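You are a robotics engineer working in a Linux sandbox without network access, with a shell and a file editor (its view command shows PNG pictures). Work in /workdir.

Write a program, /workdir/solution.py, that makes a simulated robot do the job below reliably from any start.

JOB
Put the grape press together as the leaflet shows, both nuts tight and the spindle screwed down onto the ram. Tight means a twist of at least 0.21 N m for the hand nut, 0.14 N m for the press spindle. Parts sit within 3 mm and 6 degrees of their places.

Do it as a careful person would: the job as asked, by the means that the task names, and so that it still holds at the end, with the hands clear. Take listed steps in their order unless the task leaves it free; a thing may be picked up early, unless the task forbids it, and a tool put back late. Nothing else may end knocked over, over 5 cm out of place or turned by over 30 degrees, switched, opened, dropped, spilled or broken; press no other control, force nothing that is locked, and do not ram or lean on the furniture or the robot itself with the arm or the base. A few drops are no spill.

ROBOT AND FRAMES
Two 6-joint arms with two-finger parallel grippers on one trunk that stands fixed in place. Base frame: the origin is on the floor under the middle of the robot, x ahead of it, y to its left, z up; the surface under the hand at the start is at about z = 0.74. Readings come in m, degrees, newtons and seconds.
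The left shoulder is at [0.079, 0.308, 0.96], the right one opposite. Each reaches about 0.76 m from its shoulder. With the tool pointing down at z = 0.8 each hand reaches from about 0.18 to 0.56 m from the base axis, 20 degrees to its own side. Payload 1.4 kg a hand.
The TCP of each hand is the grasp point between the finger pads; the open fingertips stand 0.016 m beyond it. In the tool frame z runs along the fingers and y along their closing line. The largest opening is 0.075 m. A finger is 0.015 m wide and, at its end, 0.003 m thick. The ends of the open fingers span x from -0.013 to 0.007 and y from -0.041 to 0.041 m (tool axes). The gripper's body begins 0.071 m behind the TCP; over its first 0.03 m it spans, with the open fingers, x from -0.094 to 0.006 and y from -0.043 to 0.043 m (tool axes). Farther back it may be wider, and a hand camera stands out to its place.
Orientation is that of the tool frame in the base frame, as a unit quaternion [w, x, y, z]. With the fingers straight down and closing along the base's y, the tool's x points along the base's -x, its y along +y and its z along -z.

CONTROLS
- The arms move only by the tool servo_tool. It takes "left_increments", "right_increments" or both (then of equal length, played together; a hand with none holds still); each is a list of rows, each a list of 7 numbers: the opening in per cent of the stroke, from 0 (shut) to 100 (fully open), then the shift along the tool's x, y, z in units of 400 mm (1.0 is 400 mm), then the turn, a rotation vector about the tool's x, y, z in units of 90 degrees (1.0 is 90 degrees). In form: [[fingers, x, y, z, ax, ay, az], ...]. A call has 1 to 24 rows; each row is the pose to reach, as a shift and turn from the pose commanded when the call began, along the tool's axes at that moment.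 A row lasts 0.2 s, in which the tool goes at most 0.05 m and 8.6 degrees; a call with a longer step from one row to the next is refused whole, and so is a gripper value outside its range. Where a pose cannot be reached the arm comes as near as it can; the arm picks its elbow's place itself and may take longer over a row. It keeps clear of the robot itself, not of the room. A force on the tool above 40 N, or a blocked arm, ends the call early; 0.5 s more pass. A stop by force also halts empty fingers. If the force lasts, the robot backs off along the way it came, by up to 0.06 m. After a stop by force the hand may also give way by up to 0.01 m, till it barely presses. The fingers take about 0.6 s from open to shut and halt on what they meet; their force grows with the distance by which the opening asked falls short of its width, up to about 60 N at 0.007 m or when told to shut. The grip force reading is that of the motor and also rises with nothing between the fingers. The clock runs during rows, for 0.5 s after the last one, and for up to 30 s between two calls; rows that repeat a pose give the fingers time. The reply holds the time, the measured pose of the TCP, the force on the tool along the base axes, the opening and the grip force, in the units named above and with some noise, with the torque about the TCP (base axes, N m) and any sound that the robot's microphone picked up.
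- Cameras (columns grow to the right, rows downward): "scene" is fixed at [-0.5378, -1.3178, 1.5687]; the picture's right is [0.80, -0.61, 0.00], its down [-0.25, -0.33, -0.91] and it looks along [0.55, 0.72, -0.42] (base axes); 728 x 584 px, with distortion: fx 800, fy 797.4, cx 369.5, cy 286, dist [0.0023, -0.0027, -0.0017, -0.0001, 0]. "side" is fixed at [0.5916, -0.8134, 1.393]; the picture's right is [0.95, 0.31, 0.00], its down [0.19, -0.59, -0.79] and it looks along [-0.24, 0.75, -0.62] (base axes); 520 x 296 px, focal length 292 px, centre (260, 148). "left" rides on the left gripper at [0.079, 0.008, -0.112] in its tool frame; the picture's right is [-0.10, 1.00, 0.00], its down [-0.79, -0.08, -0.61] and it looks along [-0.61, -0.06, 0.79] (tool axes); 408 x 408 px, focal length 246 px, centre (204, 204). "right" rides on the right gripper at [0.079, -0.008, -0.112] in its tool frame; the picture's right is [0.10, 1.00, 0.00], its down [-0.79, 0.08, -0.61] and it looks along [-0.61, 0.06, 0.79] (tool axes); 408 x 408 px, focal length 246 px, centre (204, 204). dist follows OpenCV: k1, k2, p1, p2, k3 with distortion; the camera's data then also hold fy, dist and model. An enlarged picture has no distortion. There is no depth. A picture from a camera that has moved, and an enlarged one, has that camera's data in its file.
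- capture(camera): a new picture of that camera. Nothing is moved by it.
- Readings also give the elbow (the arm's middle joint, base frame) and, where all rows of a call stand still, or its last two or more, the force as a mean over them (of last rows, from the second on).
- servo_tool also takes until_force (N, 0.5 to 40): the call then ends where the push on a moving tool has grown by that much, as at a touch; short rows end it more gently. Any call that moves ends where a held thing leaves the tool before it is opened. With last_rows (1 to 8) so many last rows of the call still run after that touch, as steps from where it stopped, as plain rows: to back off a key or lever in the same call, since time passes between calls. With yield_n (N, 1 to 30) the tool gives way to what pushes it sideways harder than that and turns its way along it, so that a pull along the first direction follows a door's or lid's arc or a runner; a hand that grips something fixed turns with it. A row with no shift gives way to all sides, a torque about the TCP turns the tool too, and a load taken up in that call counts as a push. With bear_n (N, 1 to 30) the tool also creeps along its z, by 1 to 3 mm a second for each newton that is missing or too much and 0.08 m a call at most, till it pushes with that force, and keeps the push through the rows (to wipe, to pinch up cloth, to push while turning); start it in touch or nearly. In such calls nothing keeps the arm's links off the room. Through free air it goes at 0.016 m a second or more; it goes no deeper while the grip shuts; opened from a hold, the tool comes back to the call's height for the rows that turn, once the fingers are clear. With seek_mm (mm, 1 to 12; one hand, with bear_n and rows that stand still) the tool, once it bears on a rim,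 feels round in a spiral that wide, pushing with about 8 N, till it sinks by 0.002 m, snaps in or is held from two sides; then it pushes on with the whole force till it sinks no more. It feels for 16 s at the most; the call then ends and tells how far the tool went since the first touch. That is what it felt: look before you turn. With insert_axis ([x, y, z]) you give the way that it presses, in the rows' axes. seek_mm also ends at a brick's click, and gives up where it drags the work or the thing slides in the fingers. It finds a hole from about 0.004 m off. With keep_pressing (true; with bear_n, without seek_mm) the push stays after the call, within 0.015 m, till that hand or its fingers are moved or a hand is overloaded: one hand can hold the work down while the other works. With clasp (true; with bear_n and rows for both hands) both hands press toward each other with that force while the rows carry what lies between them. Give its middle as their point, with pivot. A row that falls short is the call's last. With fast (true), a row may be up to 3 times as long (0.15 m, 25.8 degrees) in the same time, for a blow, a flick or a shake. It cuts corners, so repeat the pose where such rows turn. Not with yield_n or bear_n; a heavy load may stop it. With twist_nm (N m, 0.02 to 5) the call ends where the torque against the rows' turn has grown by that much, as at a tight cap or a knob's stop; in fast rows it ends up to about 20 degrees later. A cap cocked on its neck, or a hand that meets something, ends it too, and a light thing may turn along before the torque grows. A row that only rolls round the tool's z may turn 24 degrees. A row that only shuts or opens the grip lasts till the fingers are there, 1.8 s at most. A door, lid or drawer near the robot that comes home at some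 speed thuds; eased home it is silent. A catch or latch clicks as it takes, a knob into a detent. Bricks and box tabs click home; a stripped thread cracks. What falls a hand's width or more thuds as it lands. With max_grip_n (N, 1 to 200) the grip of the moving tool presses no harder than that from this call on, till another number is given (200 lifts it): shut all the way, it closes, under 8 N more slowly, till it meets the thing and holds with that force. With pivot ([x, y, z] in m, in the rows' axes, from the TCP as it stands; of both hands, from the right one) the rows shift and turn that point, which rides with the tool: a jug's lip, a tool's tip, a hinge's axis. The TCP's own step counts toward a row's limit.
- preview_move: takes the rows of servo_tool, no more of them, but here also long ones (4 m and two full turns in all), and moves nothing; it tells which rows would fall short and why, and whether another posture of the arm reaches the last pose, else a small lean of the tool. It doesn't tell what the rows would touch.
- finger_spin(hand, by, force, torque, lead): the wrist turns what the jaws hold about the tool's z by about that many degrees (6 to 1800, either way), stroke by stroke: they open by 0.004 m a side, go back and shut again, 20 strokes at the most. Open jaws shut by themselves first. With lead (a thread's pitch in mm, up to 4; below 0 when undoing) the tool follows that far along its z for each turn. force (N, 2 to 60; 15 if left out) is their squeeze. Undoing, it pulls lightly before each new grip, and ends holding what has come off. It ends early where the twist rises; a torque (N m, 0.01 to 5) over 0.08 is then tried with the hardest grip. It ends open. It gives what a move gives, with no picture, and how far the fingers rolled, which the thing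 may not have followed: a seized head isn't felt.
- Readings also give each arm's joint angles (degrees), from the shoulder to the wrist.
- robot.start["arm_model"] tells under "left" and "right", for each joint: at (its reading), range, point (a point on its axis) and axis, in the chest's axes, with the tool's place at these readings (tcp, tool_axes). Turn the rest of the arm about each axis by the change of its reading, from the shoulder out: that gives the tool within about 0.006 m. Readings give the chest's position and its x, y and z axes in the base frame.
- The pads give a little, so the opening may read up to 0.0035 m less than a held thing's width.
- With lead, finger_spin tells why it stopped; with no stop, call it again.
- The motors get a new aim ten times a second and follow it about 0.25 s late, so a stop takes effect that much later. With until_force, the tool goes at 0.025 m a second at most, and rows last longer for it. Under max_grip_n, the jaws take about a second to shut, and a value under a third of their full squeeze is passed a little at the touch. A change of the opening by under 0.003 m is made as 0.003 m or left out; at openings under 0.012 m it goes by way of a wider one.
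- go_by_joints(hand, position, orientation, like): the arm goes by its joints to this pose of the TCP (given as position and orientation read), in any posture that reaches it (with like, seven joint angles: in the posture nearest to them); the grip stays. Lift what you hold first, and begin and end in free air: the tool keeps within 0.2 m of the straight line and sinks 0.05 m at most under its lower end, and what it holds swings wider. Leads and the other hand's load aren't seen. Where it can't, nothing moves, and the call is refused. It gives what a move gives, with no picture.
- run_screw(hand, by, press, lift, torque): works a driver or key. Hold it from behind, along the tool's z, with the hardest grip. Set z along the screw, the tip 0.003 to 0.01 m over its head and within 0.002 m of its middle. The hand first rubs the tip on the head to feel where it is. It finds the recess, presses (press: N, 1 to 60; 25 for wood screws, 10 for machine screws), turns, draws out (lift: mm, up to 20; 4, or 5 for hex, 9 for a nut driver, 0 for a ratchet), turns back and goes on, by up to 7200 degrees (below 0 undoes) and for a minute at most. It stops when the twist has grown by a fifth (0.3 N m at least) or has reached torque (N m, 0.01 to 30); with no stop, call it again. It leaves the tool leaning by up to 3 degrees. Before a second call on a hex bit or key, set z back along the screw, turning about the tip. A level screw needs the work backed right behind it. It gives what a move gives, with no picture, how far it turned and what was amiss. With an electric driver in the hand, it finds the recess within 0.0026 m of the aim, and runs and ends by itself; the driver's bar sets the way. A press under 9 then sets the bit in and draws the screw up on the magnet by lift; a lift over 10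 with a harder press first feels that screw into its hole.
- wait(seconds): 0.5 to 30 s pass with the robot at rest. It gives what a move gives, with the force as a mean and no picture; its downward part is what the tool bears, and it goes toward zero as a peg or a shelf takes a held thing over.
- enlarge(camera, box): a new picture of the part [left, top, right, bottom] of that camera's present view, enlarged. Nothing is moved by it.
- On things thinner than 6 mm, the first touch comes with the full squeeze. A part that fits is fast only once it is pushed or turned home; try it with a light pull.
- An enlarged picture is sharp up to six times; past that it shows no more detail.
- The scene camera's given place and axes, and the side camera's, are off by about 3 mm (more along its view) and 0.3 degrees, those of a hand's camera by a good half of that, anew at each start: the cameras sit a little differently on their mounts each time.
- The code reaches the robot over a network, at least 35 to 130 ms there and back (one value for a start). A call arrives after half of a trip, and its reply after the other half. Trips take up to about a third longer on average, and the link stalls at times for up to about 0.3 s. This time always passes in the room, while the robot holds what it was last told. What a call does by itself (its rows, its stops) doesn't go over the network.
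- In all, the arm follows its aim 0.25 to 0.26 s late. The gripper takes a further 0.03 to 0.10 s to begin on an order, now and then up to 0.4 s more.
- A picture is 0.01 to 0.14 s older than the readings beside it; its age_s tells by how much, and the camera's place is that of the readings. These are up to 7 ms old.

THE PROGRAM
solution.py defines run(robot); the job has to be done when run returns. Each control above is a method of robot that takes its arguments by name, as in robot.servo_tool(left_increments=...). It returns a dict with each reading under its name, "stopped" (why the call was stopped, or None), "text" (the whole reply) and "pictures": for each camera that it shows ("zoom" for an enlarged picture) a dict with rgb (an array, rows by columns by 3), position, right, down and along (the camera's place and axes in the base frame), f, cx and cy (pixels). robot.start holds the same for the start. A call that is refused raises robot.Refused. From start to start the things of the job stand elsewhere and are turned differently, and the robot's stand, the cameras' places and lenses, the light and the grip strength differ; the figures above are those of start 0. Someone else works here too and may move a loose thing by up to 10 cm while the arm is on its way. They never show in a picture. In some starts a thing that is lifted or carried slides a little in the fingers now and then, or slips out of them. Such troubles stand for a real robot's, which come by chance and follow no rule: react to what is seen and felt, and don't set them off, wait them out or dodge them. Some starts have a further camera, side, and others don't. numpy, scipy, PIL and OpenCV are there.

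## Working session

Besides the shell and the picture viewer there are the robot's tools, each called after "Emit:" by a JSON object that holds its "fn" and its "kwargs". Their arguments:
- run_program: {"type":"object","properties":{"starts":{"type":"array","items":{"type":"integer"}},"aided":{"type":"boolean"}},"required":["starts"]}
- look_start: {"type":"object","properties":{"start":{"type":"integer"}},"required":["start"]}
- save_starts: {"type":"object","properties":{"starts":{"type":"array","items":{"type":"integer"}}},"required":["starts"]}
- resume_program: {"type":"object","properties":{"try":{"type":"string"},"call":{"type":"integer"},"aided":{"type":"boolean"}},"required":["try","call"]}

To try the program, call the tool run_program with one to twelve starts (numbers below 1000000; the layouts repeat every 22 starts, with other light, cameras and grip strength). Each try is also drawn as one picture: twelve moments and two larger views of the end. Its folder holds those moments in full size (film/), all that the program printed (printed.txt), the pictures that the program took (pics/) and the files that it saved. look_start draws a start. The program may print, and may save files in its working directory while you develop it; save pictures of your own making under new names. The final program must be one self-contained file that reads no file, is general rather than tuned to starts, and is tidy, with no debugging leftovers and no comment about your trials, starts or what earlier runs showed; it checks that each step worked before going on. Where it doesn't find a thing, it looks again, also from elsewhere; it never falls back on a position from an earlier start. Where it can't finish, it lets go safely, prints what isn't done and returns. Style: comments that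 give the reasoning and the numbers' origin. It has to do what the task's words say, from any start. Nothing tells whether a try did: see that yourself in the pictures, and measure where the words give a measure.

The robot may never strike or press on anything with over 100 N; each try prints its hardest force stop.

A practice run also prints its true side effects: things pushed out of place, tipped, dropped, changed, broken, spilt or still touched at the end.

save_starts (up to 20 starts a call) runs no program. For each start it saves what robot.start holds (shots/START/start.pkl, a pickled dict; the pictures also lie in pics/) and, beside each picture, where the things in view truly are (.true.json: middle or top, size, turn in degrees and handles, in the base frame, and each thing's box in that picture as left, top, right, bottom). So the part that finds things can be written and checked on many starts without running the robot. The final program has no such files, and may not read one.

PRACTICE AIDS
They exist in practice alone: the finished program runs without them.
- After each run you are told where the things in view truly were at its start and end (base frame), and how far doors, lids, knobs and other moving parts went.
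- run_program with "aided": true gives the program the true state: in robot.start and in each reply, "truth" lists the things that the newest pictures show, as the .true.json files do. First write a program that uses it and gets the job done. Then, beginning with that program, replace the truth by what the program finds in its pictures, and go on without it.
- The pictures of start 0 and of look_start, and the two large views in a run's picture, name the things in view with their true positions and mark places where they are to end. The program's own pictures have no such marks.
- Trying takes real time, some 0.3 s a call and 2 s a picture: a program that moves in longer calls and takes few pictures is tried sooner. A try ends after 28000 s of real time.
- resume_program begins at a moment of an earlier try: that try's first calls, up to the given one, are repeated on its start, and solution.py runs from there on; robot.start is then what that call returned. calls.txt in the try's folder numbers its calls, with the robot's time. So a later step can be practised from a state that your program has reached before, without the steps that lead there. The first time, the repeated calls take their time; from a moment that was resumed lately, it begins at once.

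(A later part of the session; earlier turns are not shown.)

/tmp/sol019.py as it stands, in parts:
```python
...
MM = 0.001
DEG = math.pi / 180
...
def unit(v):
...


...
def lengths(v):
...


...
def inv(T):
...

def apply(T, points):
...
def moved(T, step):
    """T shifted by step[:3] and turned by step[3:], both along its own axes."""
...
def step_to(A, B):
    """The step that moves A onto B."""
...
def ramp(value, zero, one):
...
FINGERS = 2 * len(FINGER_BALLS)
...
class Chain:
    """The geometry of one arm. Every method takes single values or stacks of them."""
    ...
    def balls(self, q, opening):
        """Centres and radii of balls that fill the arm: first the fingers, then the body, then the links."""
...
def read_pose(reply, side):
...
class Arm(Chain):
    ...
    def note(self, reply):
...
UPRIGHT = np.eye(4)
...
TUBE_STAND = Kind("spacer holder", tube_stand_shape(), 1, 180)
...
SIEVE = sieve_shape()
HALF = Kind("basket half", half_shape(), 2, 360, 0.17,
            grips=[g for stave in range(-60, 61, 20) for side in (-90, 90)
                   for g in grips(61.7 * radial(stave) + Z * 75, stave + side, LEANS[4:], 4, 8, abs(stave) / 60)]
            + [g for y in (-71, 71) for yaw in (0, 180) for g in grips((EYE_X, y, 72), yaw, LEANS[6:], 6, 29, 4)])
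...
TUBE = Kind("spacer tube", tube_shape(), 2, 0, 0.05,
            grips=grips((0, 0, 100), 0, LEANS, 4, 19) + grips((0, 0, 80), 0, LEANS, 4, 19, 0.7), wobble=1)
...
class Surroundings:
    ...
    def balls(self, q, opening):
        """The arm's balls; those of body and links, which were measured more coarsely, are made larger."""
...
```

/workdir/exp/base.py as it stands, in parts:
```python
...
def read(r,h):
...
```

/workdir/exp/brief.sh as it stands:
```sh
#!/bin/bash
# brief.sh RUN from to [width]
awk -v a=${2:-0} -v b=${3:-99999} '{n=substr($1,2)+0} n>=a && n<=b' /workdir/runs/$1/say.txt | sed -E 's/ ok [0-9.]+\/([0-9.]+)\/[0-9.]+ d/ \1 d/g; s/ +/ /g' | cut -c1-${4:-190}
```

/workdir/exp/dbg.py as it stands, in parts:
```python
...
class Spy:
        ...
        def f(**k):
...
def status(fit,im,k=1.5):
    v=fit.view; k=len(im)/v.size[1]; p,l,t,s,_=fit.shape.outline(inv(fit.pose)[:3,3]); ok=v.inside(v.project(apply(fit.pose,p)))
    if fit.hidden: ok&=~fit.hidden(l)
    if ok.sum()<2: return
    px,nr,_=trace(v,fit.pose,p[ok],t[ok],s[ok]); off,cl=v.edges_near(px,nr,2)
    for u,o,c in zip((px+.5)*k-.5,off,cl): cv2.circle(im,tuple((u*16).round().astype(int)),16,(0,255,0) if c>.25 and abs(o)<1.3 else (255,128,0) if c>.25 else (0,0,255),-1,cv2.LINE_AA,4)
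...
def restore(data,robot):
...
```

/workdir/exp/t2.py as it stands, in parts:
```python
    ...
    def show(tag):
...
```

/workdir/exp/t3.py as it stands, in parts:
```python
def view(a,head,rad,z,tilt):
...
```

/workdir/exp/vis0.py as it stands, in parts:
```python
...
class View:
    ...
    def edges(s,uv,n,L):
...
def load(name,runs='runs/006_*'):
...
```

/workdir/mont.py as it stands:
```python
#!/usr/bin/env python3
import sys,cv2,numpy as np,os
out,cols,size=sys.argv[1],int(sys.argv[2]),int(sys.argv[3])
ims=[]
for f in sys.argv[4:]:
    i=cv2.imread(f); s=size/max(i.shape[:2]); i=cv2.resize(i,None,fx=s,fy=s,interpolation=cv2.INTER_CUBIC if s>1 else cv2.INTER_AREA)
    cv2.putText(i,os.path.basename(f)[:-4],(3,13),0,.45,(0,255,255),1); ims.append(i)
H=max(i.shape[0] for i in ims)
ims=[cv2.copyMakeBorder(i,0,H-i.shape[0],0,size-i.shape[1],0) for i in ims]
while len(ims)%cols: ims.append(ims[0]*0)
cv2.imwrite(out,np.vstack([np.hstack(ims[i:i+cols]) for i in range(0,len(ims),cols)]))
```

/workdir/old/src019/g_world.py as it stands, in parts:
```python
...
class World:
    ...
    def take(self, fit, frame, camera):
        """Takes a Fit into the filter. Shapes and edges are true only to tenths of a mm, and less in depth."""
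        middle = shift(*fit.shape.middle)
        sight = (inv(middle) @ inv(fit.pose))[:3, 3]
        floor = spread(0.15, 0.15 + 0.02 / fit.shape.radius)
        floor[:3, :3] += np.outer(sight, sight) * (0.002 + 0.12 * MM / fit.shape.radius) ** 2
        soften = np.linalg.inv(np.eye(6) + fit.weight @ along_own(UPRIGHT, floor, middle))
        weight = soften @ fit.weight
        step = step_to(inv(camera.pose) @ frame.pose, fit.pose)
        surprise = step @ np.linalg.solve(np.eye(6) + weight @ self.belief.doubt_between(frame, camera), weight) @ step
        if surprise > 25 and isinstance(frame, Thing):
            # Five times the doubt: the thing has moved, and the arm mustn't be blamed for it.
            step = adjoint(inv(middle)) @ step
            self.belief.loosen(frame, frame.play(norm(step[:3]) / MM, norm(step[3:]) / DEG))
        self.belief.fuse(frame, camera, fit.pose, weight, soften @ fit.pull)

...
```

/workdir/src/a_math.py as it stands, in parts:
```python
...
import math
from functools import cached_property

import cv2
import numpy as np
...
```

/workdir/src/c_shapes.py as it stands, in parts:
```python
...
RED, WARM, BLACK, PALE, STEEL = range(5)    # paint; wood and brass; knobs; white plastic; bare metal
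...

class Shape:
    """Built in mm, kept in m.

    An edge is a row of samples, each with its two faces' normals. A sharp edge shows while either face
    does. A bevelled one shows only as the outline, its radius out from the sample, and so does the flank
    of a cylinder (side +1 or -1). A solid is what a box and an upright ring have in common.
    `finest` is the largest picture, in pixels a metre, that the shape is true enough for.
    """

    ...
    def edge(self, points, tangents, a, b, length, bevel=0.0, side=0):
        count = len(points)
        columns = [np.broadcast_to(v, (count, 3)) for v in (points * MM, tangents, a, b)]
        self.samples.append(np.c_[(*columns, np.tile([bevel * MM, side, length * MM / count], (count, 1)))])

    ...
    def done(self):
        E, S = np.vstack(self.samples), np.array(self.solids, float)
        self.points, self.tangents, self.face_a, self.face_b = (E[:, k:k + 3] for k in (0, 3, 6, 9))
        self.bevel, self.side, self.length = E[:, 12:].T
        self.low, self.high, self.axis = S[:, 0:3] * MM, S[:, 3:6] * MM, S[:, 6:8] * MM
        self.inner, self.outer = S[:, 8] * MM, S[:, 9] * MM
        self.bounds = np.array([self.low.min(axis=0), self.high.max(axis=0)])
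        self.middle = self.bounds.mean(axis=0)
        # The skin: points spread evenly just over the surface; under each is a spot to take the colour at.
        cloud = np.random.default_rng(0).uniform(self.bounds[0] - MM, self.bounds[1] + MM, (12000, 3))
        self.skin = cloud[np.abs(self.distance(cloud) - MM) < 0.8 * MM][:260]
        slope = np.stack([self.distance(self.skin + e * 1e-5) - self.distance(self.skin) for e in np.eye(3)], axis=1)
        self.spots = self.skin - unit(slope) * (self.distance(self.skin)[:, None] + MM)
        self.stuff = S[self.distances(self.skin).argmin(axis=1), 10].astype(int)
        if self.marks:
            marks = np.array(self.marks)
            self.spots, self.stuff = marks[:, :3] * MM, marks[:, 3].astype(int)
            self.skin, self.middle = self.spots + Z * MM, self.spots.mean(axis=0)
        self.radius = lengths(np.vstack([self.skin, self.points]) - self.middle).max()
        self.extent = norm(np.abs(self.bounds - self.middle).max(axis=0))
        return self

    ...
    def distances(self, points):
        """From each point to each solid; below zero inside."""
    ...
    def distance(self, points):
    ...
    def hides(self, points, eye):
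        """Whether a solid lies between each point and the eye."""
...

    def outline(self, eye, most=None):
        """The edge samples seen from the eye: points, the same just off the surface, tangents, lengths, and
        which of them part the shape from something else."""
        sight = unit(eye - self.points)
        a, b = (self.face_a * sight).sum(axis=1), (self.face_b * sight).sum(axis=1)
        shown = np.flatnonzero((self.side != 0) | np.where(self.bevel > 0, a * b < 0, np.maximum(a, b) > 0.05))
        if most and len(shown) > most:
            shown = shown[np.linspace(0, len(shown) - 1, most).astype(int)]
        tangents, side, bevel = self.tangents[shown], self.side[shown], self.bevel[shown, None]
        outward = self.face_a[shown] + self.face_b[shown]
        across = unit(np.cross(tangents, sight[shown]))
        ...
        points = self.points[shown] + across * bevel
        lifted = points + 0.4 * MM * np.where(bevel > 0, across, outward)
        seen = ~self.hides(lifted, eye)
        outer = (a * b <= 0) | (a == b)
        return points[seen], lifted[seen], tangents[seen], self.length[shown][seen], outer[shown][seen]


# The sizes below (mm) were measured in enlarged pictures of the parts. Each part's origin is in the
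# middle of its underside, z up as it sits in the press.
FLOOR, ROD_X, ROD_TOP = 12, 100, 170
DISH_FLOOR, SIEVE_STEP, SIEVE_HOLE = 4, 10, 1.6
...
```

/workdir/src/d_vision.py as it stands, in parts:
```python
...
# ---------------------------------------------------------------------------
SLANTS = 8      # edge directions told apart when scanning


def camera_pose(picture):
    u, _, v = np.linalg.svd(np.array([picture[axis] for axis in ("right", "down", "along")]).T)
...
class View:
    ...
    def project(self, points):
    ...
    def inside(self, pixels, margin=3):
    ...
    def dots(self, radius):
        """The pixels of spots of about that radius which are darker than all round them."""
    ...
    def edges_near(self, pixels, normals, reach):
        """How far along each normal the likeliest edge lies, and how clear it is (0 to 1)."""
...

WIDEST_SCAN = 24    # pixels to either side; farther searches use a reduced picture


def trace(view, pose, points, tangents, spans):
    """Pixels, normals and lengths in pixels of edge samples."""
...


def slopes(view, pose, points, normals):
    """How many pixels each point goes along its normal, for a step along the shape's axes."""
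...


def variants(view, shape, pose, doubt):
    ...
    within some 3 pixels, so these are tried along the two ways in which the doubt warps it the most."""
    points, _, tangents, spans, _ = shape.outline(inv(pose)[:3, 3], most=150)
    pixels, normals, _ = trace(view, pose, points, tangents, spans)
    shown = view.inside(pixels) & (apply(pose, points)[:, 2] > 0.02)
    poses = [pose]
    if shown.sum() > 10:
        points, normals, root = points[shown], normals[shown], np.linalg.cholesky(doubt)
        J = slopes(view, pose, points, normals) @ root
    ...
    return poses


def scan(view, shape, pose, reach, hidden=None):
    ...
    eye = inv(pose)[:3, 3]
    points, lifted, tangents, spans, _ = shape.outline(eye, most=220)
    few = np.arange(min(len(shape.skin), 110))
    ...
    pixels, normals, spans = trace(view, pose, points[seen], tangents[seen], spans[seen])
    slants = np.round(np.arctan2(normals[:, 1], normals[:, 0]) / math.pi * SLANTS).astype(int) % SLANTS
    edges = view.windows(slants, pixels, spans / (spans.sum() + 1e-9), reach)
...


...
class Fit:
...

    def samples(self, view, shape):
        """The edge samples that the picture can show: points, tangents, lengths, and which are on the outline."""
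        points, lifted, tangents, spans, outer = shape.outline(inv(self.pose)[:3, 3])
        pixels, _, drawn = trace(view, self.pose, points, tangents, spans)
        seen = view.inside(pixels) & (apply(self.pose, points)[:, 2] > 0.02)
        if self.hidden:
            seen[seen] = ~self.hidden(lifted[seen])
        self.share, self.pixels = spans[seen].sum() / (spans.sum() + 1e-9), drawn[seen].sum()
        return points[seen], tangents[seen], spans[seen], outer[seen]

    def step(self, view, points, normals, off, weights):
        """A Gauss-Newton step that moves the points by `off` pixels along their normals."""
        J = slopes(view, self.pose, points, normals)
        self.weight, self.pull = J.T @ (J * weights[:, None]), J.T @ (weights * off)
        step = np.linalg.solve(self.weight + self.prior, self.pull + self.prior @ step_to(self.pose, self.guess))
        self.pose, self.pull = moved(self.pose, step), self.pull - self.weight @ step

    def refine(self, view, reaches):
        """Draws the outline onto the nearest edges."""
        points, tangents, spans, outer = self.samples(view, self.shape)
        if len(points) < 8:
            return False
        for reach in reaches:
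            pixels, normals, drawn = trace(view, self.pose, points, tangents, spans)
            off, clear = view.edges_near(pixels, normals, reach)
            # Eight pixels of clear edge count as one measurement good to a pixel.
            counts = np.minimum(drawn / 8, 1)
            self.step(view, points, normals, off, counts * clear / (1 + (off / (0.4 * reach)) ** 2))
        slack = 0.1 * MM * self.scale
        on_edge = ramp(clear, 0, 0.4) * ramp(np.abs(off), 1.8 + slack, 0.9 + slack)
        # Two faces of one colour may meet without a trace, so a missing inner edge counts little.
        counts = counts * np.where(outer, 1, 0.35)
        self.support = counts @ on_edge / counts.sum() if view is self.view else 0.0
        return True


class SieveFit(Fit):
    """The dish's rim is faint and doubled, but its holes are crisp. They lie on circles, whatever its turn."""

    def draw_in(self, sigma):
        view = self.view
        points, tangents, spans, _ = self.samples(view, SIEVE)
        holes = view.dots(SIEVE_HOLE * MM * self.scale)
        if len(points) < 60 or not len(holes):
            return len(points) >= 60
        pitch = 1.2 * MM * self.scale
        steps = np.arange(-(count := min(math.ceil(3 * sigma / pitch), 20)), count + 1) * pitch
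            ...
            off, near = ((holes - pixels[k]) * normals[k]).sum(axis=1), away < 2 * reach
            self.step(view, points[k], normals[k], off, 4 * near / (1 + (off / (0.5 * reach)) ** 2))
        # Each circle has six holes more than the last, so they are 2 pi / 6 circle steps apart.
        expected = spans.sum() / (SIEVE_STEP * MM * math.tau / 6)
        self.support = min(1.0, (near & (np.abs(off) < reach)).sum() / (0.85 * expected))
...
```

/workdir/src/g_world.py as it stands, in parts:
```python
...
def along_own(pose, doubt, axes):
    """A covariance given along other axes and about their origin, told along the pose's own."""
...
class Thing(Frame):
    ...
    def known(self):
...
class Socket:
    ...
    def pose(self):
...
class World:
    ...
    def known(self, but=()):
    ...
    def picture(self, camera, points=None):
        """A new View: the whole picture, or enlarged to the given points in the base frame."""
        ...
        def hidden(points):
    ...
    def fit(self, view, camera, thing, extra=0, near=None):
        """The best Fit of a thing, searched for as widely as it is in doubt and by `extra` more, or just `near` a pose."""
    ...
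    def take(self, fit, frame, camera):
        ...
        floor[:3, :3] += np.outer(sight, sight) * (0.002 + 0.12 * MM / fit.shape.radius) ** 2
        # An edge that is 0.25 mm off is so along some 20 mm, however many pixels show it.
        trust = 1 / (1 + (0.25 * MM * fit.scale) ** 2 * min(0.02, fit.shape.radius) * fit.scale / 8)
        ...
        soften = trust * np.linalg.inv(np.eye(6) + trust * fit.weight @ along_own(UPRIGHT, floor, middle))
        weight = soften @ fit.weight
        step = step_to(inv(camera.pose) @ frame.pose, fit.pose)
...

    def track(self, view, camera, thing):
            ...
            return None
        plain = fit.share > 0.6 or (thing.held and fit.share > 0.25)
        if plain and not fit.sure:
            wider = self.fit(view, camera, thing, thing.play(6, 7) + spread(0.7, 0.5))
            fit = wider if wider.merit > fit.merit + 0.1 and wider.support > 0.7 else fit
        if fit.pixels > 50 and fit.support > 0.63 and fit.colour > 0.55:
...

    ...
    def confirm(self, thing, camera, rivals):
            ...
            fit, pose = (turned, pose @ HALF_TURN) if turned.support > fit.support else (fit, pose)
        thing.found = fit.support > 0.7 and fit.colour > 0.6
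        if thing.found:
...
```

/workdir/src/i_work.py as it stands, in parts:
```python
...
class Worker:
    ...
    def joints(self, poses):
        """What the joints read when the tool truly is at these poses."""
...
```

```bash
cd /workdir/runs/020_start0 && python3 ../../mont.py ../../mine/m.png 3 460 ov0423.jpg ov0424.jpg ov0429.jpg ov0444.jpg ov0489.jpg ov0490.jpg
```

```text
(no output)
```

View /workdir/mine/m.png

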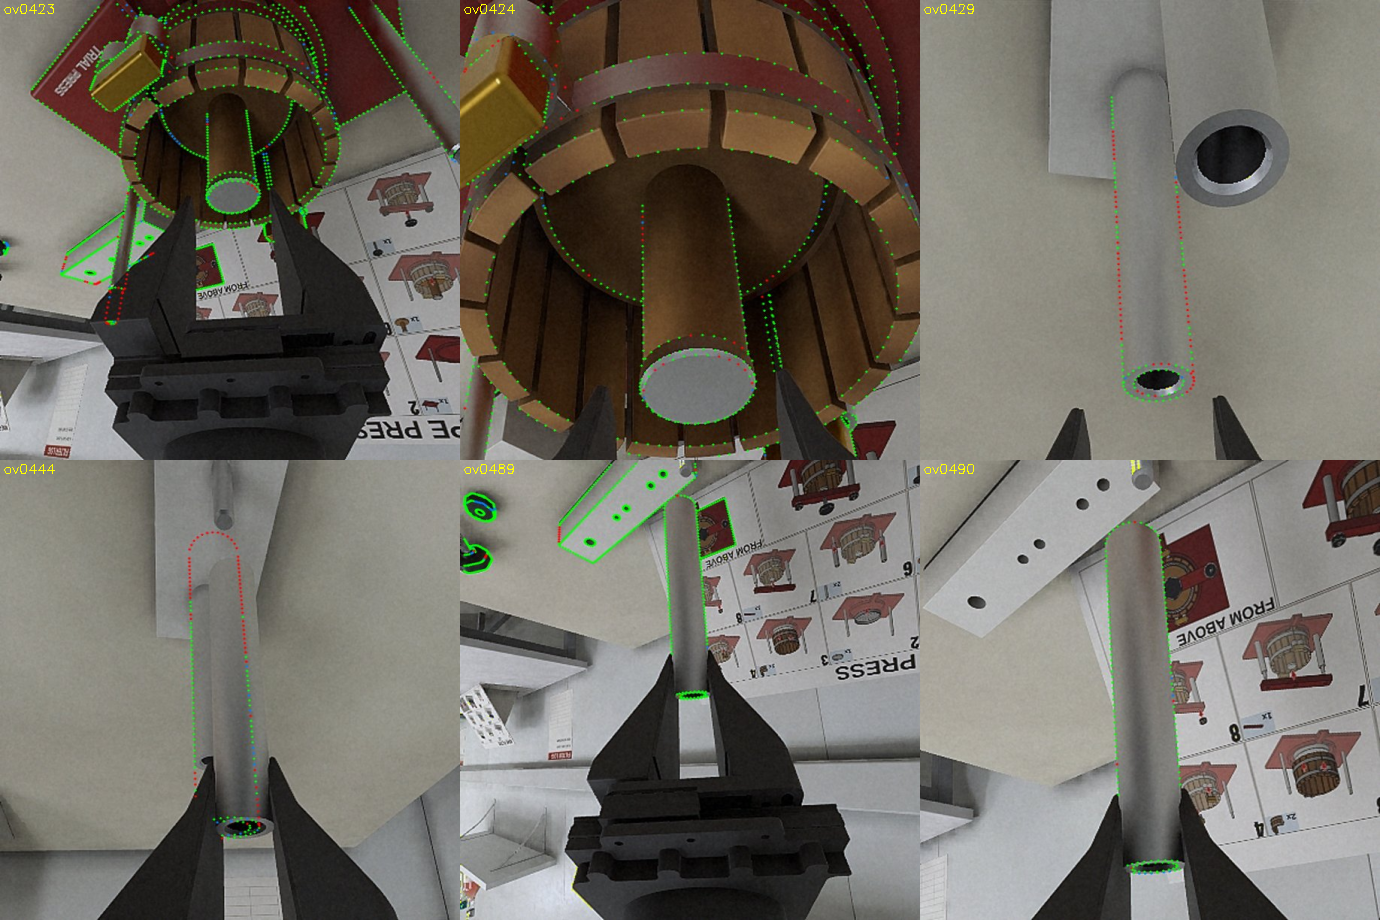

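```bash
cd /workdir && bash exp/brief.sh 020_start6 309 369 200 | grep -v -E "travel|SURVEY" | head -40; echo; bash exp/brief.sh 020_start6 466 491 200 | grep -v -E "travel|SURVEY" | head -18
```

```text
[309] PICK right staple at [ 367.1 -262.4 758.7] cost 0.0 t=550
[312] study stap 0.95 d0.6, z:stap 0.97 d0.2 tilt0
[315] settle (0.6 1.5 1.4|0.2 -0.3 -0.0) 2 (0.6 0.8 -0.5|-0.1 0.1 -0.0)
[317] study stap 0.98 d0.2, z:stap 0.99 d0.1 tilt0
[318] settle (0.7 -0.4 1.2|-0.0 -0.2 -0.1) 0 (0.7 -0.4 1.2|-0.0 -0.2 -0.1)
[322] study stap 1.00 d0.7, z:stap 1.00 d0.1 tilt0
[322] held (0.5 -0.1 1.0|0.0 1.0 0.3) open 31.0 tilt 0
[322] PUT right staple None [ 325. -100. 740.] t=564
[326] study stap 1.00 d0.2, z:stap 1.00 d0.0 miss(1.8 1.4 24.0|0.7 0.1 -0.1)
[327] settle (0.2 0.9 -0.1|0.4 -0.1 -0.2) 0 (0.2 0.9 -0.1|0.4 -0.1 -0.2)
[329] study stap 1.00 d0.1, z:stap 0.99 d0.0 miss(-0.1 0.6 24.9|0.6 -0.0 0.2)
[330] settle (1.8 0.8 1.8|0.3 -0.1 -0.1) 0 (1.8 0.8 1.8|0.3 -0.1 -0.1)
[332] study stap 0.94 d0.1, z:stap 0.94 d0.0 miss(1.7 -0.7 4.7|0.4 -0.2 0.3)
[336] creep [ 0. 0. 11.] 4 lag 2.1 (-0.2 -0.6 2.1|0.0 -0.2 -0.3)
[336] lower True (-0.2 -0.6 -1.9|0.0 -0.2 -0.3)
[341] study stap 0.75 d20.9, z:stap 0.72 d1.4 miss(-0.4 22.9 -3.0|1.7 -0.5 -0.3)
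[342] PICK left staple at [ 336.7 -119.1 755.6] cost 0.2 t=593
[346] study stap 0.80 d11.1, z:stap 0.65 d2.8 tilt90
[349] settle (1.4 -0.5 0.5|-0.1 -0.1 0.2) 2 (-0.0 0.8 -0.3|0.2 -0.0 0.2)
[351] study stap 0.69 d1.5, z:stap no 1.00/0.66/0.72 d0.0 tilt90
[352] settle (0.8 -0.7 -1.3|-0.1 0.1 0.2) 0 (0.8 -0.7 -1.3|-0.1 0.1 0.2)
[356] TROUBLE the fingers didn't shut on the staple as they should
[356] PICK left staple at [ 334.1 -109.7 753.7] cost 0.3 t=614
[359] TROUBLE the staple isn't seen where it should be
[359] study stap no 1.00/0.62/0.77 d0.0, z:stap no 1.00/0.56/0.68 d0.0 tilt90
[359] PICK left staple at [ 334. -109.7 753.7] cost 0.5 t=617
[363] TROUBLE the staple isn't seen where it should be
[363] study stap GONE 1.00/0.22/0.63 d0.0 tilt90
[369] confirm staple True 1.00/0.88/0.99 z 0.94/0.99 [ 337. -120. 745.] tilt 90 [-4.7 -4.2 -0.7] 
[369] PICK right staple at [ 337. -120.3 746. ] cost 0.6 t=634

[466] study stap 0.94 d1.1, z:stap 1.00 d0.2 tilt1
[466] held (0.6 -0.2 -0.1|0.2 -0.0 0.4) open 11.2 tilt 11
[466] PUT right staple None [290. 75. 740.] t=764
[470] study stap 1.00 d0.1, z:stap 1.00 d0.1 miss(-1.3 -1.2 24.8|-0.1 0.3 0.7)
[471] settle (-1.0 0.5 -0.4|0.2 0.1 -0.5) 0 (-1.0 0.5 -0.4|0.2 0.1 -0.5)
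[473] study stap 1.00 d0.1, z:stap 1.00 d0.0 miss(-0.9 -0.8 24.7|-0.2 0.3 0.6)
[474] settle (-0.9 -0.9 -1.5|-0.1 0.0 -0.2) 0 (-0.9 -0.9 -1.5|-0.1 0.0 -0.2)
[476] study stap 1.00 d0.1, z:stap 1.00 d0.0 miss(1.1 -0.2 8.6|-0.1 -0.1 0.2)
[480] creep [ 0. 0. 11.] 4 lag 4.2 (0.2 0.3 4.2|0.2 -0.0 0.1)
[480] lower True (0.2 0.3 0.2|0.2 -0.0 0.1)
[485] TROUBLE the staple isn't seen where it should be
[485] study stap GONE 0.97/0.45/0.12 d0.0 miss(0.6 0.1 0.0|0.1 -0.2 0.2)
[491] confirm staple True 1.00/0.91/0.99 z 0.99/0.99 [270. 86. 746.] tilt 90 [-4.1 -4.5 -0.3] 
[491] TROUBLE no staple can be brought to its place
[491] TROUBLE no staple can be brought to its place
[491] TROUBLE no staple can be brought to its place
[491] TROUBLE giving up
[491] Traceback (most recent call last):
```

```bash
cd /workdir && bash exp/brief.sh 020_start8 0 168 150 | grep -E "confirm" | grep -E "True|WRONG" | head -30;  bash exp/brief.sh 020_start8 217 247 170
```

```text
[6] confirm pan True 0.84/0.82/0.91 z 0.94/0.98 [471. 187. 825.] tilt 0 [ 9.1 8.2 -0. ] 
[9] confirm leaflet True 1.00/0.75/0.60 z 0.74/0.74 [317. 3. 873.] tilt 60 None 
[10] confirm basket half True 0.64/0.96/0.98 z 0.96/0.95 [511. 401. 782.] tilt 0 [ 6.7 10.4 0.1] 
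[11] confirm ram True 0.94/0.95/0.99 z 0.83/0.99 [286. 110. 791.] tilt 0 [13. 4. 0.9] 
[14] confirm nut True 1.00/0.85/0.88 z 0.84/0.93 [ 481. -349. 747.] tilt 0 [23.1 7.5 -1.9] 
[16] confirm staple True 1.00/0.91/0.99 z 0.93/0.99 [ 486. -311. 757.] tilt 0 [22.7 6. -1.9] 
[22] confirm staple True 1.00/0.83/0.99 z 0.80/0.98 [473. 17. 758.] tilt 1 [18.3 3.6 -1.3] 
[29] confirm nut True 1.00/0.98/0.99 z 0.85/0.99 [218. -65. 748.] tilt 0 [18.2 -0.3 -0.5] 
[35] confirm parts holder True 1.00/0.99/0.98 z 1.00/0.97 [ 497. -131. 762.] tilt 1 [ 1.7 -11. 2. ] 
[53] confirm basket half True 0.97/0.92/0.99 z 0.91/0.99 [363. 645. 784.] tilt 0 [24.2 -5.8 1.5] 
[58] confirm strainer dish True 0.88/0.83/0.98 z 1.00/0.98 [277. 331. 750.] tilt 0 [14.8 -4.1 1.5] 
[59] confirm spacer holder True 0.95/0.85/0.99 z 0.85/0.99 [367. 502. 768.] tilt 0 [19.5 -6.8 2.6] 
[60] confirm spacer tube True 0.83/0.75/0.94 z 0.75/0.96 [401. 509. 813.] tilt 1 [20.5 -7. 1. ] 
[61] confirm spacer tube True 0.92/0.71/0.95 z 0.82/0.95 [332. 495. 814.] tilt 0 [19.3 -6.2 1.8] 
[68] confirm crossbar True 0.90/0.76/1.00 z 0.99/0.98 [ 256. -190. 750.] tilt 0 [-1.6 -4.6 -0.9] 
[217] study pan 0.90 d0.5, dish 1.00 d1.7, z:pan 0.93 d0.5, z:dish 1.00 d0.1 miss(-1.1 -1.5 0.4|-0.4 -0.1 -0.0) err[-0.5 -0.1 -0.1] t0
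[218] GOAL basket half
[218] SURVEY missing ['leaflet', 'spindle']
[218] PICK left basket half at [369.1 643.5 782.7] cost 0.8 t=640
[220] travel 2 (-3.4 2.9 -1.7|0.3 0.3 0.4)
[222] study half 0.88 d3.2, z:half 0.77 d0.6 tilt0
[229] settle (-0.8 -6.1 -9.3|-1.5 1.1 0.2) 6 (-3.1 -5.9 -7.9|-1.7 1.1 0.1)
[231] study half 0.91 d1.2, z:half 0.85 d0.2 tilt0
[238] settle (-10.4 -13.7 -21.5|-3.5 3.1 0.5) 6 (-10.0 -11.1 -19.3|-3.2 2.9 0.7)
[242] TROUBLE the fingers didn't shut on the basket half as they should
[242] SURVEY missing ['leaflet', 'spindle']
[242] PICK left basket half at [368.6 643.1 782.9] cost 0.7 t=671
[242] TROUBLE the left arm finds no clear way
[242] SURVEY missing ['leaflet', 'spindle']
[242] PICK left basket half at [368.6 643.1 782.9] cost 1.1 t=671
[245] travel 3 (-35.5 -42.2 -49.2|-10.2 10.5 0.9)
[247] TROUBLE the basket half isn't seen where it should be
[247] study half GONE 0.69/0.34/0.73 d0.0 tilt90
```

```bash
cd /workdir/runs/020_start8 && python3 ../../mont.py ../../mine/m.png 3 440 ov0008.jpg ov0009.jpg ov0221.jpg ov0230.jpg ov0246.jpg pics/000_scene.png; bash ../../exp/brief.sh 020_start8 0 168 120 | grep -E "leaflet|spindle" | grep confirm | head -30
```

```text
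[7] confirm leaflet False 1.00/0.81/0.62 z 0.64/0.56 [285. 139. 873.] tilt 60 None 
[8] confirm leaflet False 1.00/0.76/0.70 z 0.51/0.69 [243. 202. 873.] tilt 60 None 
[9] confirm leaflet True 1.00/0.75/0.60 z 0.74/0.74 [317. 3. 873.] tilt 60 None 
[27] confirm spindle False 1.00/0.72/0.99 z 0.25/0.54 [ 9. -581. 755.] tilt 74 [-369.7 -523.8 -1.5] 
[28] confirm spindle False 1.00/0.71/0.99 z 0.32/0.93 [ 52. -592. 754.] tilt 73 [-326.9 -535.4 -3. ] 
[41] confirm spindle False 1.00/0.74/0.99 z 0.51/0.98 [ 447. -618. 757.] tilt 73 [ 67.9 -561.2 -0.1] 
[54] confirm spindle False 1.00/0.76/0.95 z 0.40/0.97 [887. 250. 756.] tilt 73 [508.1 307.1 -0.6] 
[62] confirm spindle False 0.74/0.67/0.99 z 0.46/0.88 [723. 787. 757.] tilt 73 [344.1 844. 0.1] 
[74] confirm spindle False 1.00/0.66/0.99 z 0.24/0.39 [ 45. 590. 757.] tilt 73 [-334.2 647. -0.4] 
[79] confirm spindle False 0.81/0.71/0.97 z 0.57/0.98 [798. 293. 756.] tilt 72 [418.7 350.2 -0.8] 
[86] confirm spindle False 1.00/0.65/0.99 z 0.49/0.96 [ 482. -810. 759.] tilt 74 [ 102.6 -752.9 2.1] 
[90] confirm spindle False 0.94/0.65/0.97 z 0.45/0.97 [ 831. -412. 757.] tilt 73 [ 452.4 -355.2 -0.3] 
[95] confirm spindle False 0.79/0.65/0.95 z 0.44/0.86 [164. 946. 754.] tilt 72 [-215.3 1003. -2.9] 
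[102] confirm spindle False 0.72/0.71/0.98 z 0.54/0.55 [-255. 766. 756.] tilt 73 [-634.3 823.3 -0.6] 
[109] confirm spindle False 1.00/0.67/0.92 z 0.41/0.95 [886. 244. 757.] tilt 73 [507.5 300.7 -0.3] 
[123] confirm spindle False 1.00/0.65/0.99 z 0.29/0.78 [ -27. -538. 752.] tilt 73 [-405.7 -480.9 -4.9] 
[132] confirm spindle False 0.80/0.76/0.97 z 0.60/0.89 [548. 60. 763.] tilt 75 [169.3 117. 5.7] 
[149] confirm spindle False 0.88/0.71/0.99 z 0.61/0.31 [ 445. -638. 766.] tilt 71 [ 65.9 -580.6 9.1] 
[168] confirm spindle False 0.61/0.77/0.95 z 0.62/0.66 [ 570. -131. 757.] tilt 73 [191.4 -74.1 -0.2] 
```

View /workdir/mine/m.png

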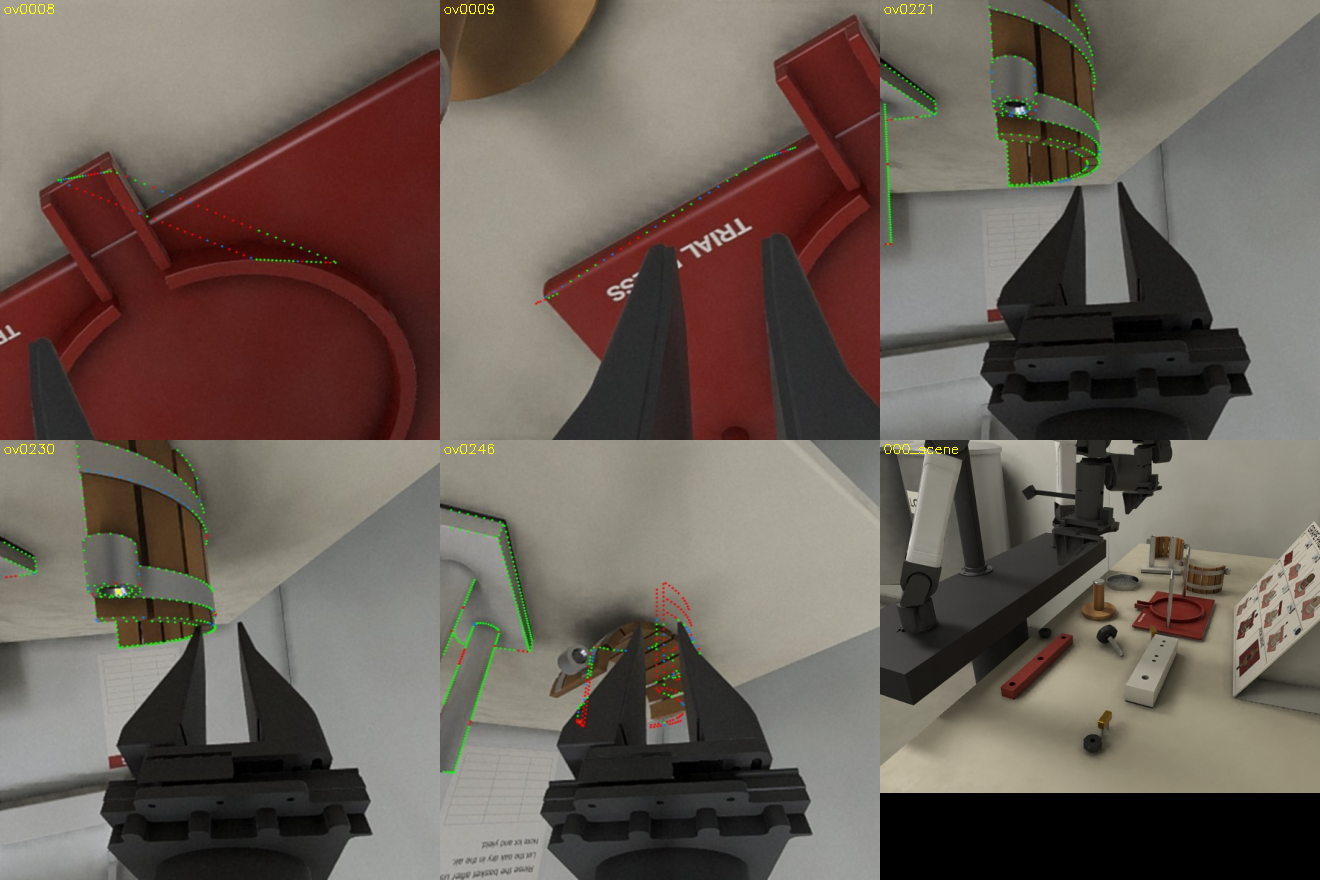

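```bash
cd /workdir && python3 - <<'P'
import pickle,glob,numpy as np
exec(''.join(open(f).read() for f in sorted(glob.glob('src/[ab]*.py'))))
np.set_printoptions(precision=1,suppress=True,linewidth=200)
L=pickle.load(open('runs/020_start8/log.pkl','rb')); c=Chain('left',[0,0,.96])
for i in (219,222,223,228,231,232,237,240,242,243,244):
    n,k,r=L[i]
    if 'left_position' not in r: continue
    q=c.joints(read_pose(r,'left'))/DEG; cmd=''
    if n=='go_by_joints':
        cmd=c.joints(read_pose({'a_position':k['position'],'a_orientation':k['orientation']},'a'))/DEG
    t=[l for l in r['text'].splitlines() if not l.startswith(('left','right','time','chest'))]
    print(i+1,n,q,cmd,r['left_ft_force'],t)
P
```

```text
220 servo_tool [ 67.4  24.1 113.3   9.8  38.1  39.5]  [-0.6, 0.0, 0.4] []
223 servo_tool [ 66.1  27.9 114.3   2.2  37.9  38.3]  [-0.5, -0.2, 2.2] []
224 go_by_joints [ 66.1  28.  114.3   2.2  37.8  38.1] [ 65.6  29.2 115.    3.1  36.8  37.7] [-1.0, -0.1, 2.8] []
229 go_by_joints [ 65.7  28.2 114.4   1.4  37.5  37.9] [ 64.9  31.  115.5   6.   35.6  38.3] [-3.1, -0.6, 9.4] []
232 servo_tool [ 63.8  31.4 111.2  -1.9  37.3  36.1]  [-3.2, -0.5, 8.8] []
233 go_by_joints [ 63.7  31.4 111.1  -1.8  37.4  36.1] [ 62.9  35.  113.3   4.2  34.5  36.8] [-2.1, -0.1, 12.1] []
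238 go_by_joints [ 63.7  31.4 111.5  -1.8  37.4  36.3] [ 62.8  37.  115.3   8.5  32.1  36.3] [-3.5, -0.1, 18.2] []
241 servo_tool [ 63.4  31.6 111.3  -1.9  36.6  36.9]  [-0.2, 1.1, 9.8] []
243 servo_tool [ 62.8  21.4 145.4 -21.8  22.7  30.9]  [0.5, 1.9, -0.2] []
244 servo_tool [ 63.2  21.6 125.   -0.4  22.9  31. ]  [-0.5, 0.1, -1.3] []
245 servo_tool [ 60.7  22.4 119.5  18.8  13.7  21.3]  [-0.7, 0.6, -0.8] []
```

```bash
cd /workdir/runs/020_start8 && ls film | head -20 | tr '\n' ' '; grep -E "^(7[0-9]|9[0-9]|10[0-3]) " calls.txt | grep capture | tr '\n' ';'; python3 - <<'P'
import pickle,glob,numpy as np,os
st,ev=pickle.load(open('events.pkl','rb'))
F=[f for f in sorted(glob.glob('pics/*.png'),key=lambda f:int(f.split('/')[-1].split('_')[0])) if '/000_' not in f]
o=[]
for e in ev:
    if e['name']=='look' and e['side']=='left' and e['call']<130:
        p=e['pics'][0]; a=np.array(p[1]['along']); print(e['call'],F[p[0]],np.round(p[1]['position'],2),round(np.degrees(np.arctan2(a[1],a[0]))))
P
```

```text
00_0s.png 01_27s.png 02_60s.png 03_103s.png 04_190s.png 05_256s.png 06_331s.png 07_423s.png 08_542s.png 09_647s.png 10_807s.png 11_985s.png 72 260.1 s capture;73 260.7 s capture;77 279.0 s capture;78 279.7 s capture;93 318.6 s capture;94 319.1 s capture;97 331.6 s capture;98 332.0 s capture;100 342.9 s capture;101 343.3 s capture;3 pics/005_left.png [0.2  0.24 1.12] -31
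18 pics/025_left.png [0.32 0.27 1.12] -13
24 pics/033_left.png [0.15 0.16 1.12] -66
37 pics/050_left.png [0.25 0.13 1.12] -49
42 pics/056_left.png [0.33 0.22 1.12] -21
46 pics/061_left.png [0.32 0.28 1.12] -10
50 pics/066_left.png [0.26 0.42 1.12] 28
55 pics/073_left.png [0.19 0.37 1.12] 21
92 pics/115_left.png [0.1  0.43 1.12] 65
96 pics/120_left.png [0.   0.42 1.12] 107
99 pics/123_left.png [-0.07  0.62  1.11] 106
103 pics/127_left.png [0.13 0.53 1.12] 67
106 pics/131_left.png [0.39 0.39 1.12] 9
110 pics/135_left.png [0.25 0.35 1.12] 8
113 pics/139_left.png [0.37 0.16 1.11] -31
116 pics/142_left.png [0.23 0.22 1.12] -32
120 pics/146_left.png [0.19 0.1  1.12] -64
125 pics/152_left.png [0.15 0.23 1.12] -51
129 pics/157_left.png [0.16 0.3  1.12] -10
```

```bash
cd /workdir/runs/020_start8 && python3 ../../mont.py ../../mine/m.png 3 460 pics/115_left.png pics/127_left.png film/09_647s.png
```

```text
(no output)
```

View /workdir/mine/m.png

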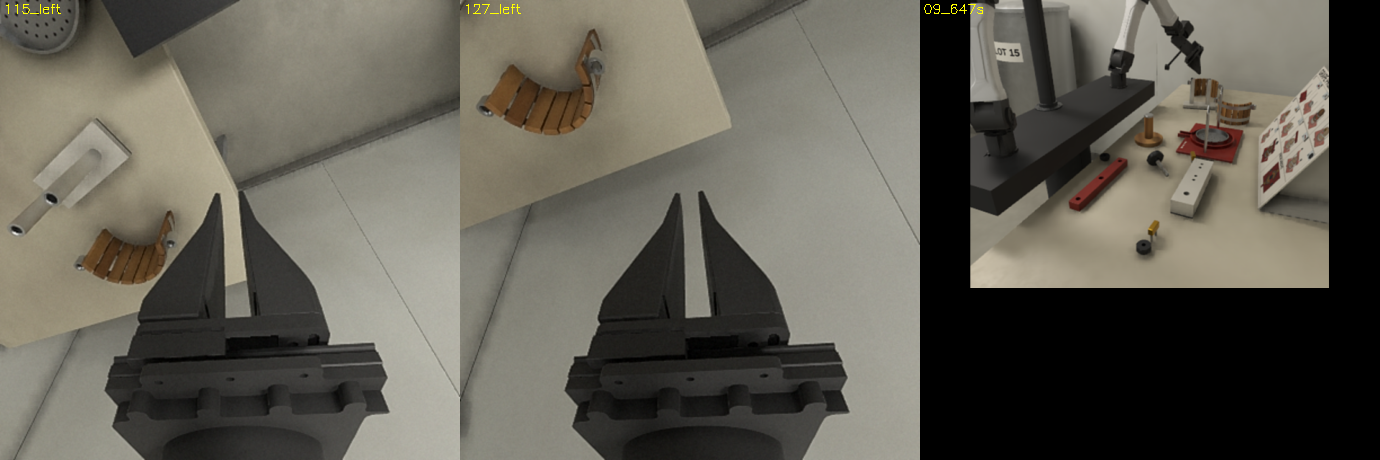

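```bash
cd /workdir && cat > exp/ld.py <<'P'
import glob,os,sys
os.chdir('/tmp')
exec(''.join(open(f).read() for f in sorted(glob.glob(os.environ.get('SRC','/workdir/src')+'/*.py')) if 'dbg' not in f)+open('/workdir/exp/dbg.py').read())
def load(run,call):
    class R: pass
    return restore(open('/workdir/runs/%s/job%04d.pkl'%(run,call),'rb').read(),R()),pickle.load(open('/workdir/runs/%s/log.pkl'%run,'rb'))
P
python3 - <<'P'
exec(open('/workdir/exp/ld.py').read())
job,L=load('020_start8',218); w=job.world; h=w.hands[0]
for i in (219,222,228,237):
    h.arm.note(L[i][2]); c,r=h.arm.balls(h.q,.02); o=[]
    for t in w.known():
        d=t.shape.distance(apply(inv(t.pose),c))-r; k=d.argmin()
        if d[k]<.04: o.append((t.kind.name,round(d[k]/MM,1),k-FINGERS,(apply(inv(h.pose),c[k])/MM).round(),(c[k]/MM).round()))
    print(i,o,h.pose[:3,3]/MM,h.pose[:3,2])
    f=np.array(L[i][2]['left_ft_force']); tq=np.array(L[i][2]['left_ft_torque']); R=h.pose[:3,:3].T
    print('   force',R@f,'point',R@np.cross(f,tq)/(f@f)/MM)
print([(t.kind.name,t.middle/MM) for t in w.known() if t.kind in (TUBE,HALF,TUBE_STAND)],h.offset/DEG)
P
```

```text
219 [('basket half', np.float64(23.0), np.int64(-48), array([  5., -11.,  14.]), array([329., 657., 850.]))] [319.  666.7 862.7] [ 0.7  0.2 -0.6]
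   force [ 0.1  0.1 -0.7] point [ 29.3 -12.1   0.8]
222 [('basket half', np.float64(3.2), np.int64(-48), array([  5., -11.,  14.]), array([344., 663., 830.]))] [333.2 671.9 842.9] [ 0.8  0.2 -0.6]
   force [-1.4 -0.  -1.8] point [ -8.3 -17.2   6.6]
228 [('basket half', np.float64(1.9), np.int64(-48), array([  5., -11.,  15.]), array([346., 663., 828.]))] [335.5 671.6 841.5] [ 0.8  0.2 -0.6]
   force [-5.4  0.4 -8.3] point [-2.5 -7.6  1.2]
237 [('basket half', np.float64(-0.6), np.int64(-48), array([  5., -11.,  14.]), array([370., 671., 826.]))] [359.5 679.6 839.1] [ 0.8  0.2 -0.6]
   force [-12.5   1.6 -13.6] point [-5.5 -7.8  4.1]
[('basket half', array([522.1, 371.8, 782.3])), ('basket half', array([369.1, 643.5, 782.7])), ('spacer holder', array([370.1, 498.3, 767.3])), ('spacer tube', array([404.9, 505. , 812.5])), ('spacer tube', array([335.9, 491.8, 813.1]))] [-2.8 -0.4  0.  -3.  -1.2  0.8]
```

```bash
cd /workdir && cat > exp/ed.py <<'P'
def sub(f,a,b,n=1):
    f=f if '/' in f else __import__('glob').glob('/workdir/src/%s_*.py'%f)[0]
    s=open(f).read(); assert s.count(a)>=1,(f,a); open(f,'w').write(s.replace(a,b) if n==0 else s.replace(a,b,n))
def cut(f,a,b,new):
    f=f if '/' in f else __import__('glob').glob('/workdir/src/%s_*.py'%f)[0]
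    s=open(f).read(); i=s.index(a); j=s.index(b,i) if b else len(s); open(f,'w').write(s[:i]+new+s[j:])
P
python3 - <<'P'
exec(open('/workdir/exp/ed.py').read())
sub('c','''        self.samples.append(np.c_[(*columns, np.tile([bevel * MM, side, length * MM / count], (count, 1)))])''',
'''        alike = np.tile([bevel * MM, side, length * MM / count, len(self.samples)], (count, 1))
        self.samples.append(np.c_[(*columns, alike)])''')
sub('c','''        self.bevel, self.side, self.length = E[:, 12:].T
''','''        (self.bevel, self.side, self.length), self.edges = E[:, 12:15].T, E[:, 15].astype(int)
''')
sub('c','''        if self.marks:
''','''        self.bare = S[self.distances(self.points).argmin(axis=1), 10] == STEEL
        if self.marks:
''')
cut('c','    def outline(self','        sight = unit','''    def outline(self, eye, most=None):
        """The edge samples that are seen from the eye."""
''')
cut('c','        lifted = points + 0.4','\n\n# The sizes below','''        lifted = points + 0.4 * MM * np.where(bevel > 0, across, outward)
        # Two faces of one colour may meet without a trace, and steel may mirror what lies behind it.
        bound = np.where((a * b <= 0) | (a == b), 1, 0.35) * np.where(self.bare, 0.55, 1)
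        samples = Outline(points, lifted, tangents * self.length[shown, None], self.edges[shown], bound[shown])
        return samples.only(~self.hides(lifted, eye))
''')
sub('c','''class Shape:''','''class Outline(NamedTuple):
    """Edge samples: points, the same just off the surface, the piece of edge that each stands for, the number
    of its edge, and how far it is bound to show in a picture."""
    points: np.ndarray
    lifted: np.ndarray
    pieces: np.ndarray
    edges: np.ndarray
    bound: np.ndarray

    def only(self, which):
        return Outline(*(column[which] for column in self))


class Shape:''')
sub('a','from functools import cached_property\n','from functools import cached_property\nfrom typing import NamedTuple\n')
cut('d','def trace(','def slopes(','''def trace(view, pose, outline):
    """Pixels, normals and lengths in pixels of edge samples."""
    pixels = view.project(apply(pose, outline.points))
    along = view.project(apply(pose, outline.points + outline.pieces)) - pixels
    return pixels, unit(along)[:, ::-1] * [1, -1], lengths(along)


''')
sub('d','''    points, _, tangents, spans, _ = shape.outline(inv(pose)[:3, 3], most=150)
    pixels, normals, _ = trace(view, pose, points, tangents, spans)
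    shown = view.inside(pixels) & (apply(pose, points)[:, 2] > 0.02)
''','''    outline = shape.outline(inv(pose)[:3, 3], most=150)
    pixels, normals, _ = trace(view, pose, outline)
    shown = view.inside(pixels) & (apply(pose, outline.points)[:, 2] > 0.02)
''')
sub('d','points, normals, root = points[shown],','points, normals, root = outline.points[shown],')
cut('d','    points, lifted, tangents, spans, _ = shape.outline(eye, most=220)','    slants = ','''    outline = shape.outline(eye, most=220)
    few = np.arange(min(len(shape.skin), 110))
    few = few[~shape.hides(shape.skin[few], eye)]
    if hidden:
        outline, few = outline.only(~hidden(outline.lifted)), few[~hidden(shape.skin[few])]
    pixels, normals, spans = trace(view, pose, outline)
''')
cut('d','    def samples(self, view, shape):','class SieveFit','''    def samples(self, view, shape):
        """The part of the outline that the picture can show."""
        outline = shape.outline(inv(self.pose)[:3, 3])
        pixels, _, drawn = trace(view, self.pose, outline)
        seen = view.inside(pixels) & (apply(self.pose, outline.points)[:, 2] > 0.02)
        if self.hidden:
            seen[seen] = ~self.hidden(outline.lifted[seen])
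        spans = lengths(outline.pieces)
        self.share, self.pixels = spans[seen].sum() / (spans.sum() + 1e-9), drawn[seen].sum()
        return outline.only(seen)

    def step(self, view, outline, normals, off, weights):
        """A Gauss-Newton step that moves the samples by `off` pixels along their normals."""
        J = np.c_[slopes(view, self.pose, outline.points, normals), off]
        # An edge may be drawn wrong as a whole, however many pixels show it. That much is left unexplained.
        members = (outline.edges == np.unique(outline.edges)[:, None]) * weights
        sums, firm = members @ J, (EDGE_ERROR * self.scale * view.focal / self.view.focal) ** -2
        M = J.T @ (J * weights[:, None]) - sums.T @ (sums / (members.sum(axis=1)[:, None] + firm))
        self.weight, self.pull = M[:6, :6], M[:6, 6]
        step = np.linalg.solve(self.weight + self.prior, self.pull + self.prior @ step_to(self.pose, self.guess))
        self.pose, self.pull = moved(self.pose, step), self.pull - self.weight @ step

    def refine(self, view, reaches):
        """Draws the outline onto the nearest edges."""
        outline = self.samples(view, self.shape)
        if len(outline.points) < 8:
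            return False
        for reach in reaches:
            pixels, normals, drawn = trace(view, self.pose, outline)
            off, clear = view.edges_near(pixels, normals, reach)
            # Eight pixels of clear edge count as one measurement good to a pixel.
            counts = np.minimum(drawn / 8, 1)
            self.step(view, outline, normals, off, counts * clear / (1 + (off / (0.4 * reach)) ** 2))
        slack = 0.1 * MM * self.scale
        on_edge = ramp(clear, 0, 0.4) * ramp(np.abs(off), 1.8 + slack, 0.9 + slack)
        counts = counts * np.where(on_edge > 0.5, np.sqrt(outline.bound), outline.bound)
        self.support = counts @ on_edge / counts.sum() if view is self.view else 0.0
        return True


''')
sub('d','''        points, tangents, spans, _ = self.samples(view, SIEVE)
        holes = view.dots(SIEVE_HOLE * MM * self.scale)
        if len(points) < 60 or not len(holes):
            return len(points) >= 60
''','''        points = self.samples(view, SIEVE).points
        holes = view.dots(SIEVE_HOLE * MM * self.scale)
        if len(points) < 60 or not len(holes):
            return len(points) >= 60
''')
sub('d','''        points, tangents, spans, _ = self.samples(view, SIEVE)
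        if len(points) < 60:
''','''        outline = self.samples(view, SIEVE)
        if len(outline.points) < 60:
''')
sub('d','trace(view, self.pose, points, tangents, spans)','trace(view, self.pose, outline)')
sub('d','self.step(view, points[k], normals[k],','self.step(view, outline.only(k), normals[k],')
sub('d','expected = spans.sum() /','expected = lengths(outline.pieces).sum() /')
sub('d','WIDEST_SCAN = 24    # pixels to either side; farther searches use a reduced picture\n\n\n','')
sub('d','SLANTS = 8      # edge directions told apart when scanning\n','''SLANTS = 8              # edge directions told apart when scanning
WIDEST_SCAN = 24        # pixels to either side; farther searches use a reduced picture
EDGE_ERROR = 0.25 * MM  # how true the shapes' edges are
''')
cut('g','        # An edge that is 0.25 mm off','        weight = soften','''        soften = np.linalg.inv(np.eye(6) + fit.weight @ along_own(UPRIGHT, floor, middle))
''')
sub('g','''        plain = fit.share > 0.6''','''        plain = fit.share > 0.6''')
sub('g','if wider.merit > fit.merit + 0.1 and wider.support > 0.7 else fit','if wider.merit > fit.merit + 0.1 and wider.support > 0.85 else fit')
sub('g','thing.found = fit.support > 0.7 and fit.colour > 0.6','thing.found = fit.support > 0.72 and fit.colour > 0.8')
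sub('exp/dbg.py','''p,l,t,s,_=fit.shape.outline(inv(fit.pose)[:3,3]); ok=''','''o=fit.shape.outline(inv(fit.pose)[:3,3]); p,l=o[:2]; ok=''')
sub('exp/dbg.py','trace(v,fit.pose,p[ok],t[ok],s[ok])','trace(v,fit.pose,o.only(ok))')
P
cat > exp/x_res.py <<'P'
# per-edge residuals at the filter's pose, in close pictures
import atexit
RES=[]
_tk=World.take
def tk(s,fit,frame,camera):
    _tk(s,fit,frame,camera)
    if isinstance(frame,Thing) and not isinstance(fit,SieveFit) and fit.scale>900:
        fit.pose=inv(camera.pose)@frame.pose; o=fit.samples(fit.view,fit.shape)
        if len(o.points)<8: return
        px,nr,dr=trace(fit.view,fit.pose,o); off,cl=fit.view.edges_near(px,nr,max(2,.9*MM*fit.scale))
        J=slopes(fit.view,fit.pose,o.points,nr)[:,:3]
        RES.append((frame.kind.name,o.edges,o.points,J,off,cl,o.lifted-o.points))
World.take=tk
atexit.register(lambda:pickle.dump(RES,open('/tmp/res_%s.pkl'%run_name,'wb')))
P
export OMP_NUM_THREADS=1 OPENBLAS_NUM_THREADS=1; rm -f /tmp/snap_*; (timeout 570 python3 exp/bench.py 020_start0 exp/x_res.py &  timeout 570 python3 exp/bench.py 020_start6 exp/x_res.py; wait)
```

```text
T490 the pan isn't seen where it should be
T493 the pan isn't seen where it should be
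T496 the pan isn't seen where it should be
T499 the pan isn't seen where it should be
108 s
T341 the staple isn't seen where it should be
T346 the staple isn't seen where it should be
T351 the staple isn't seen where it should be
T359 the staple isn't seen where it should be
T485 the staple isn't seen where it should be
150 s
```

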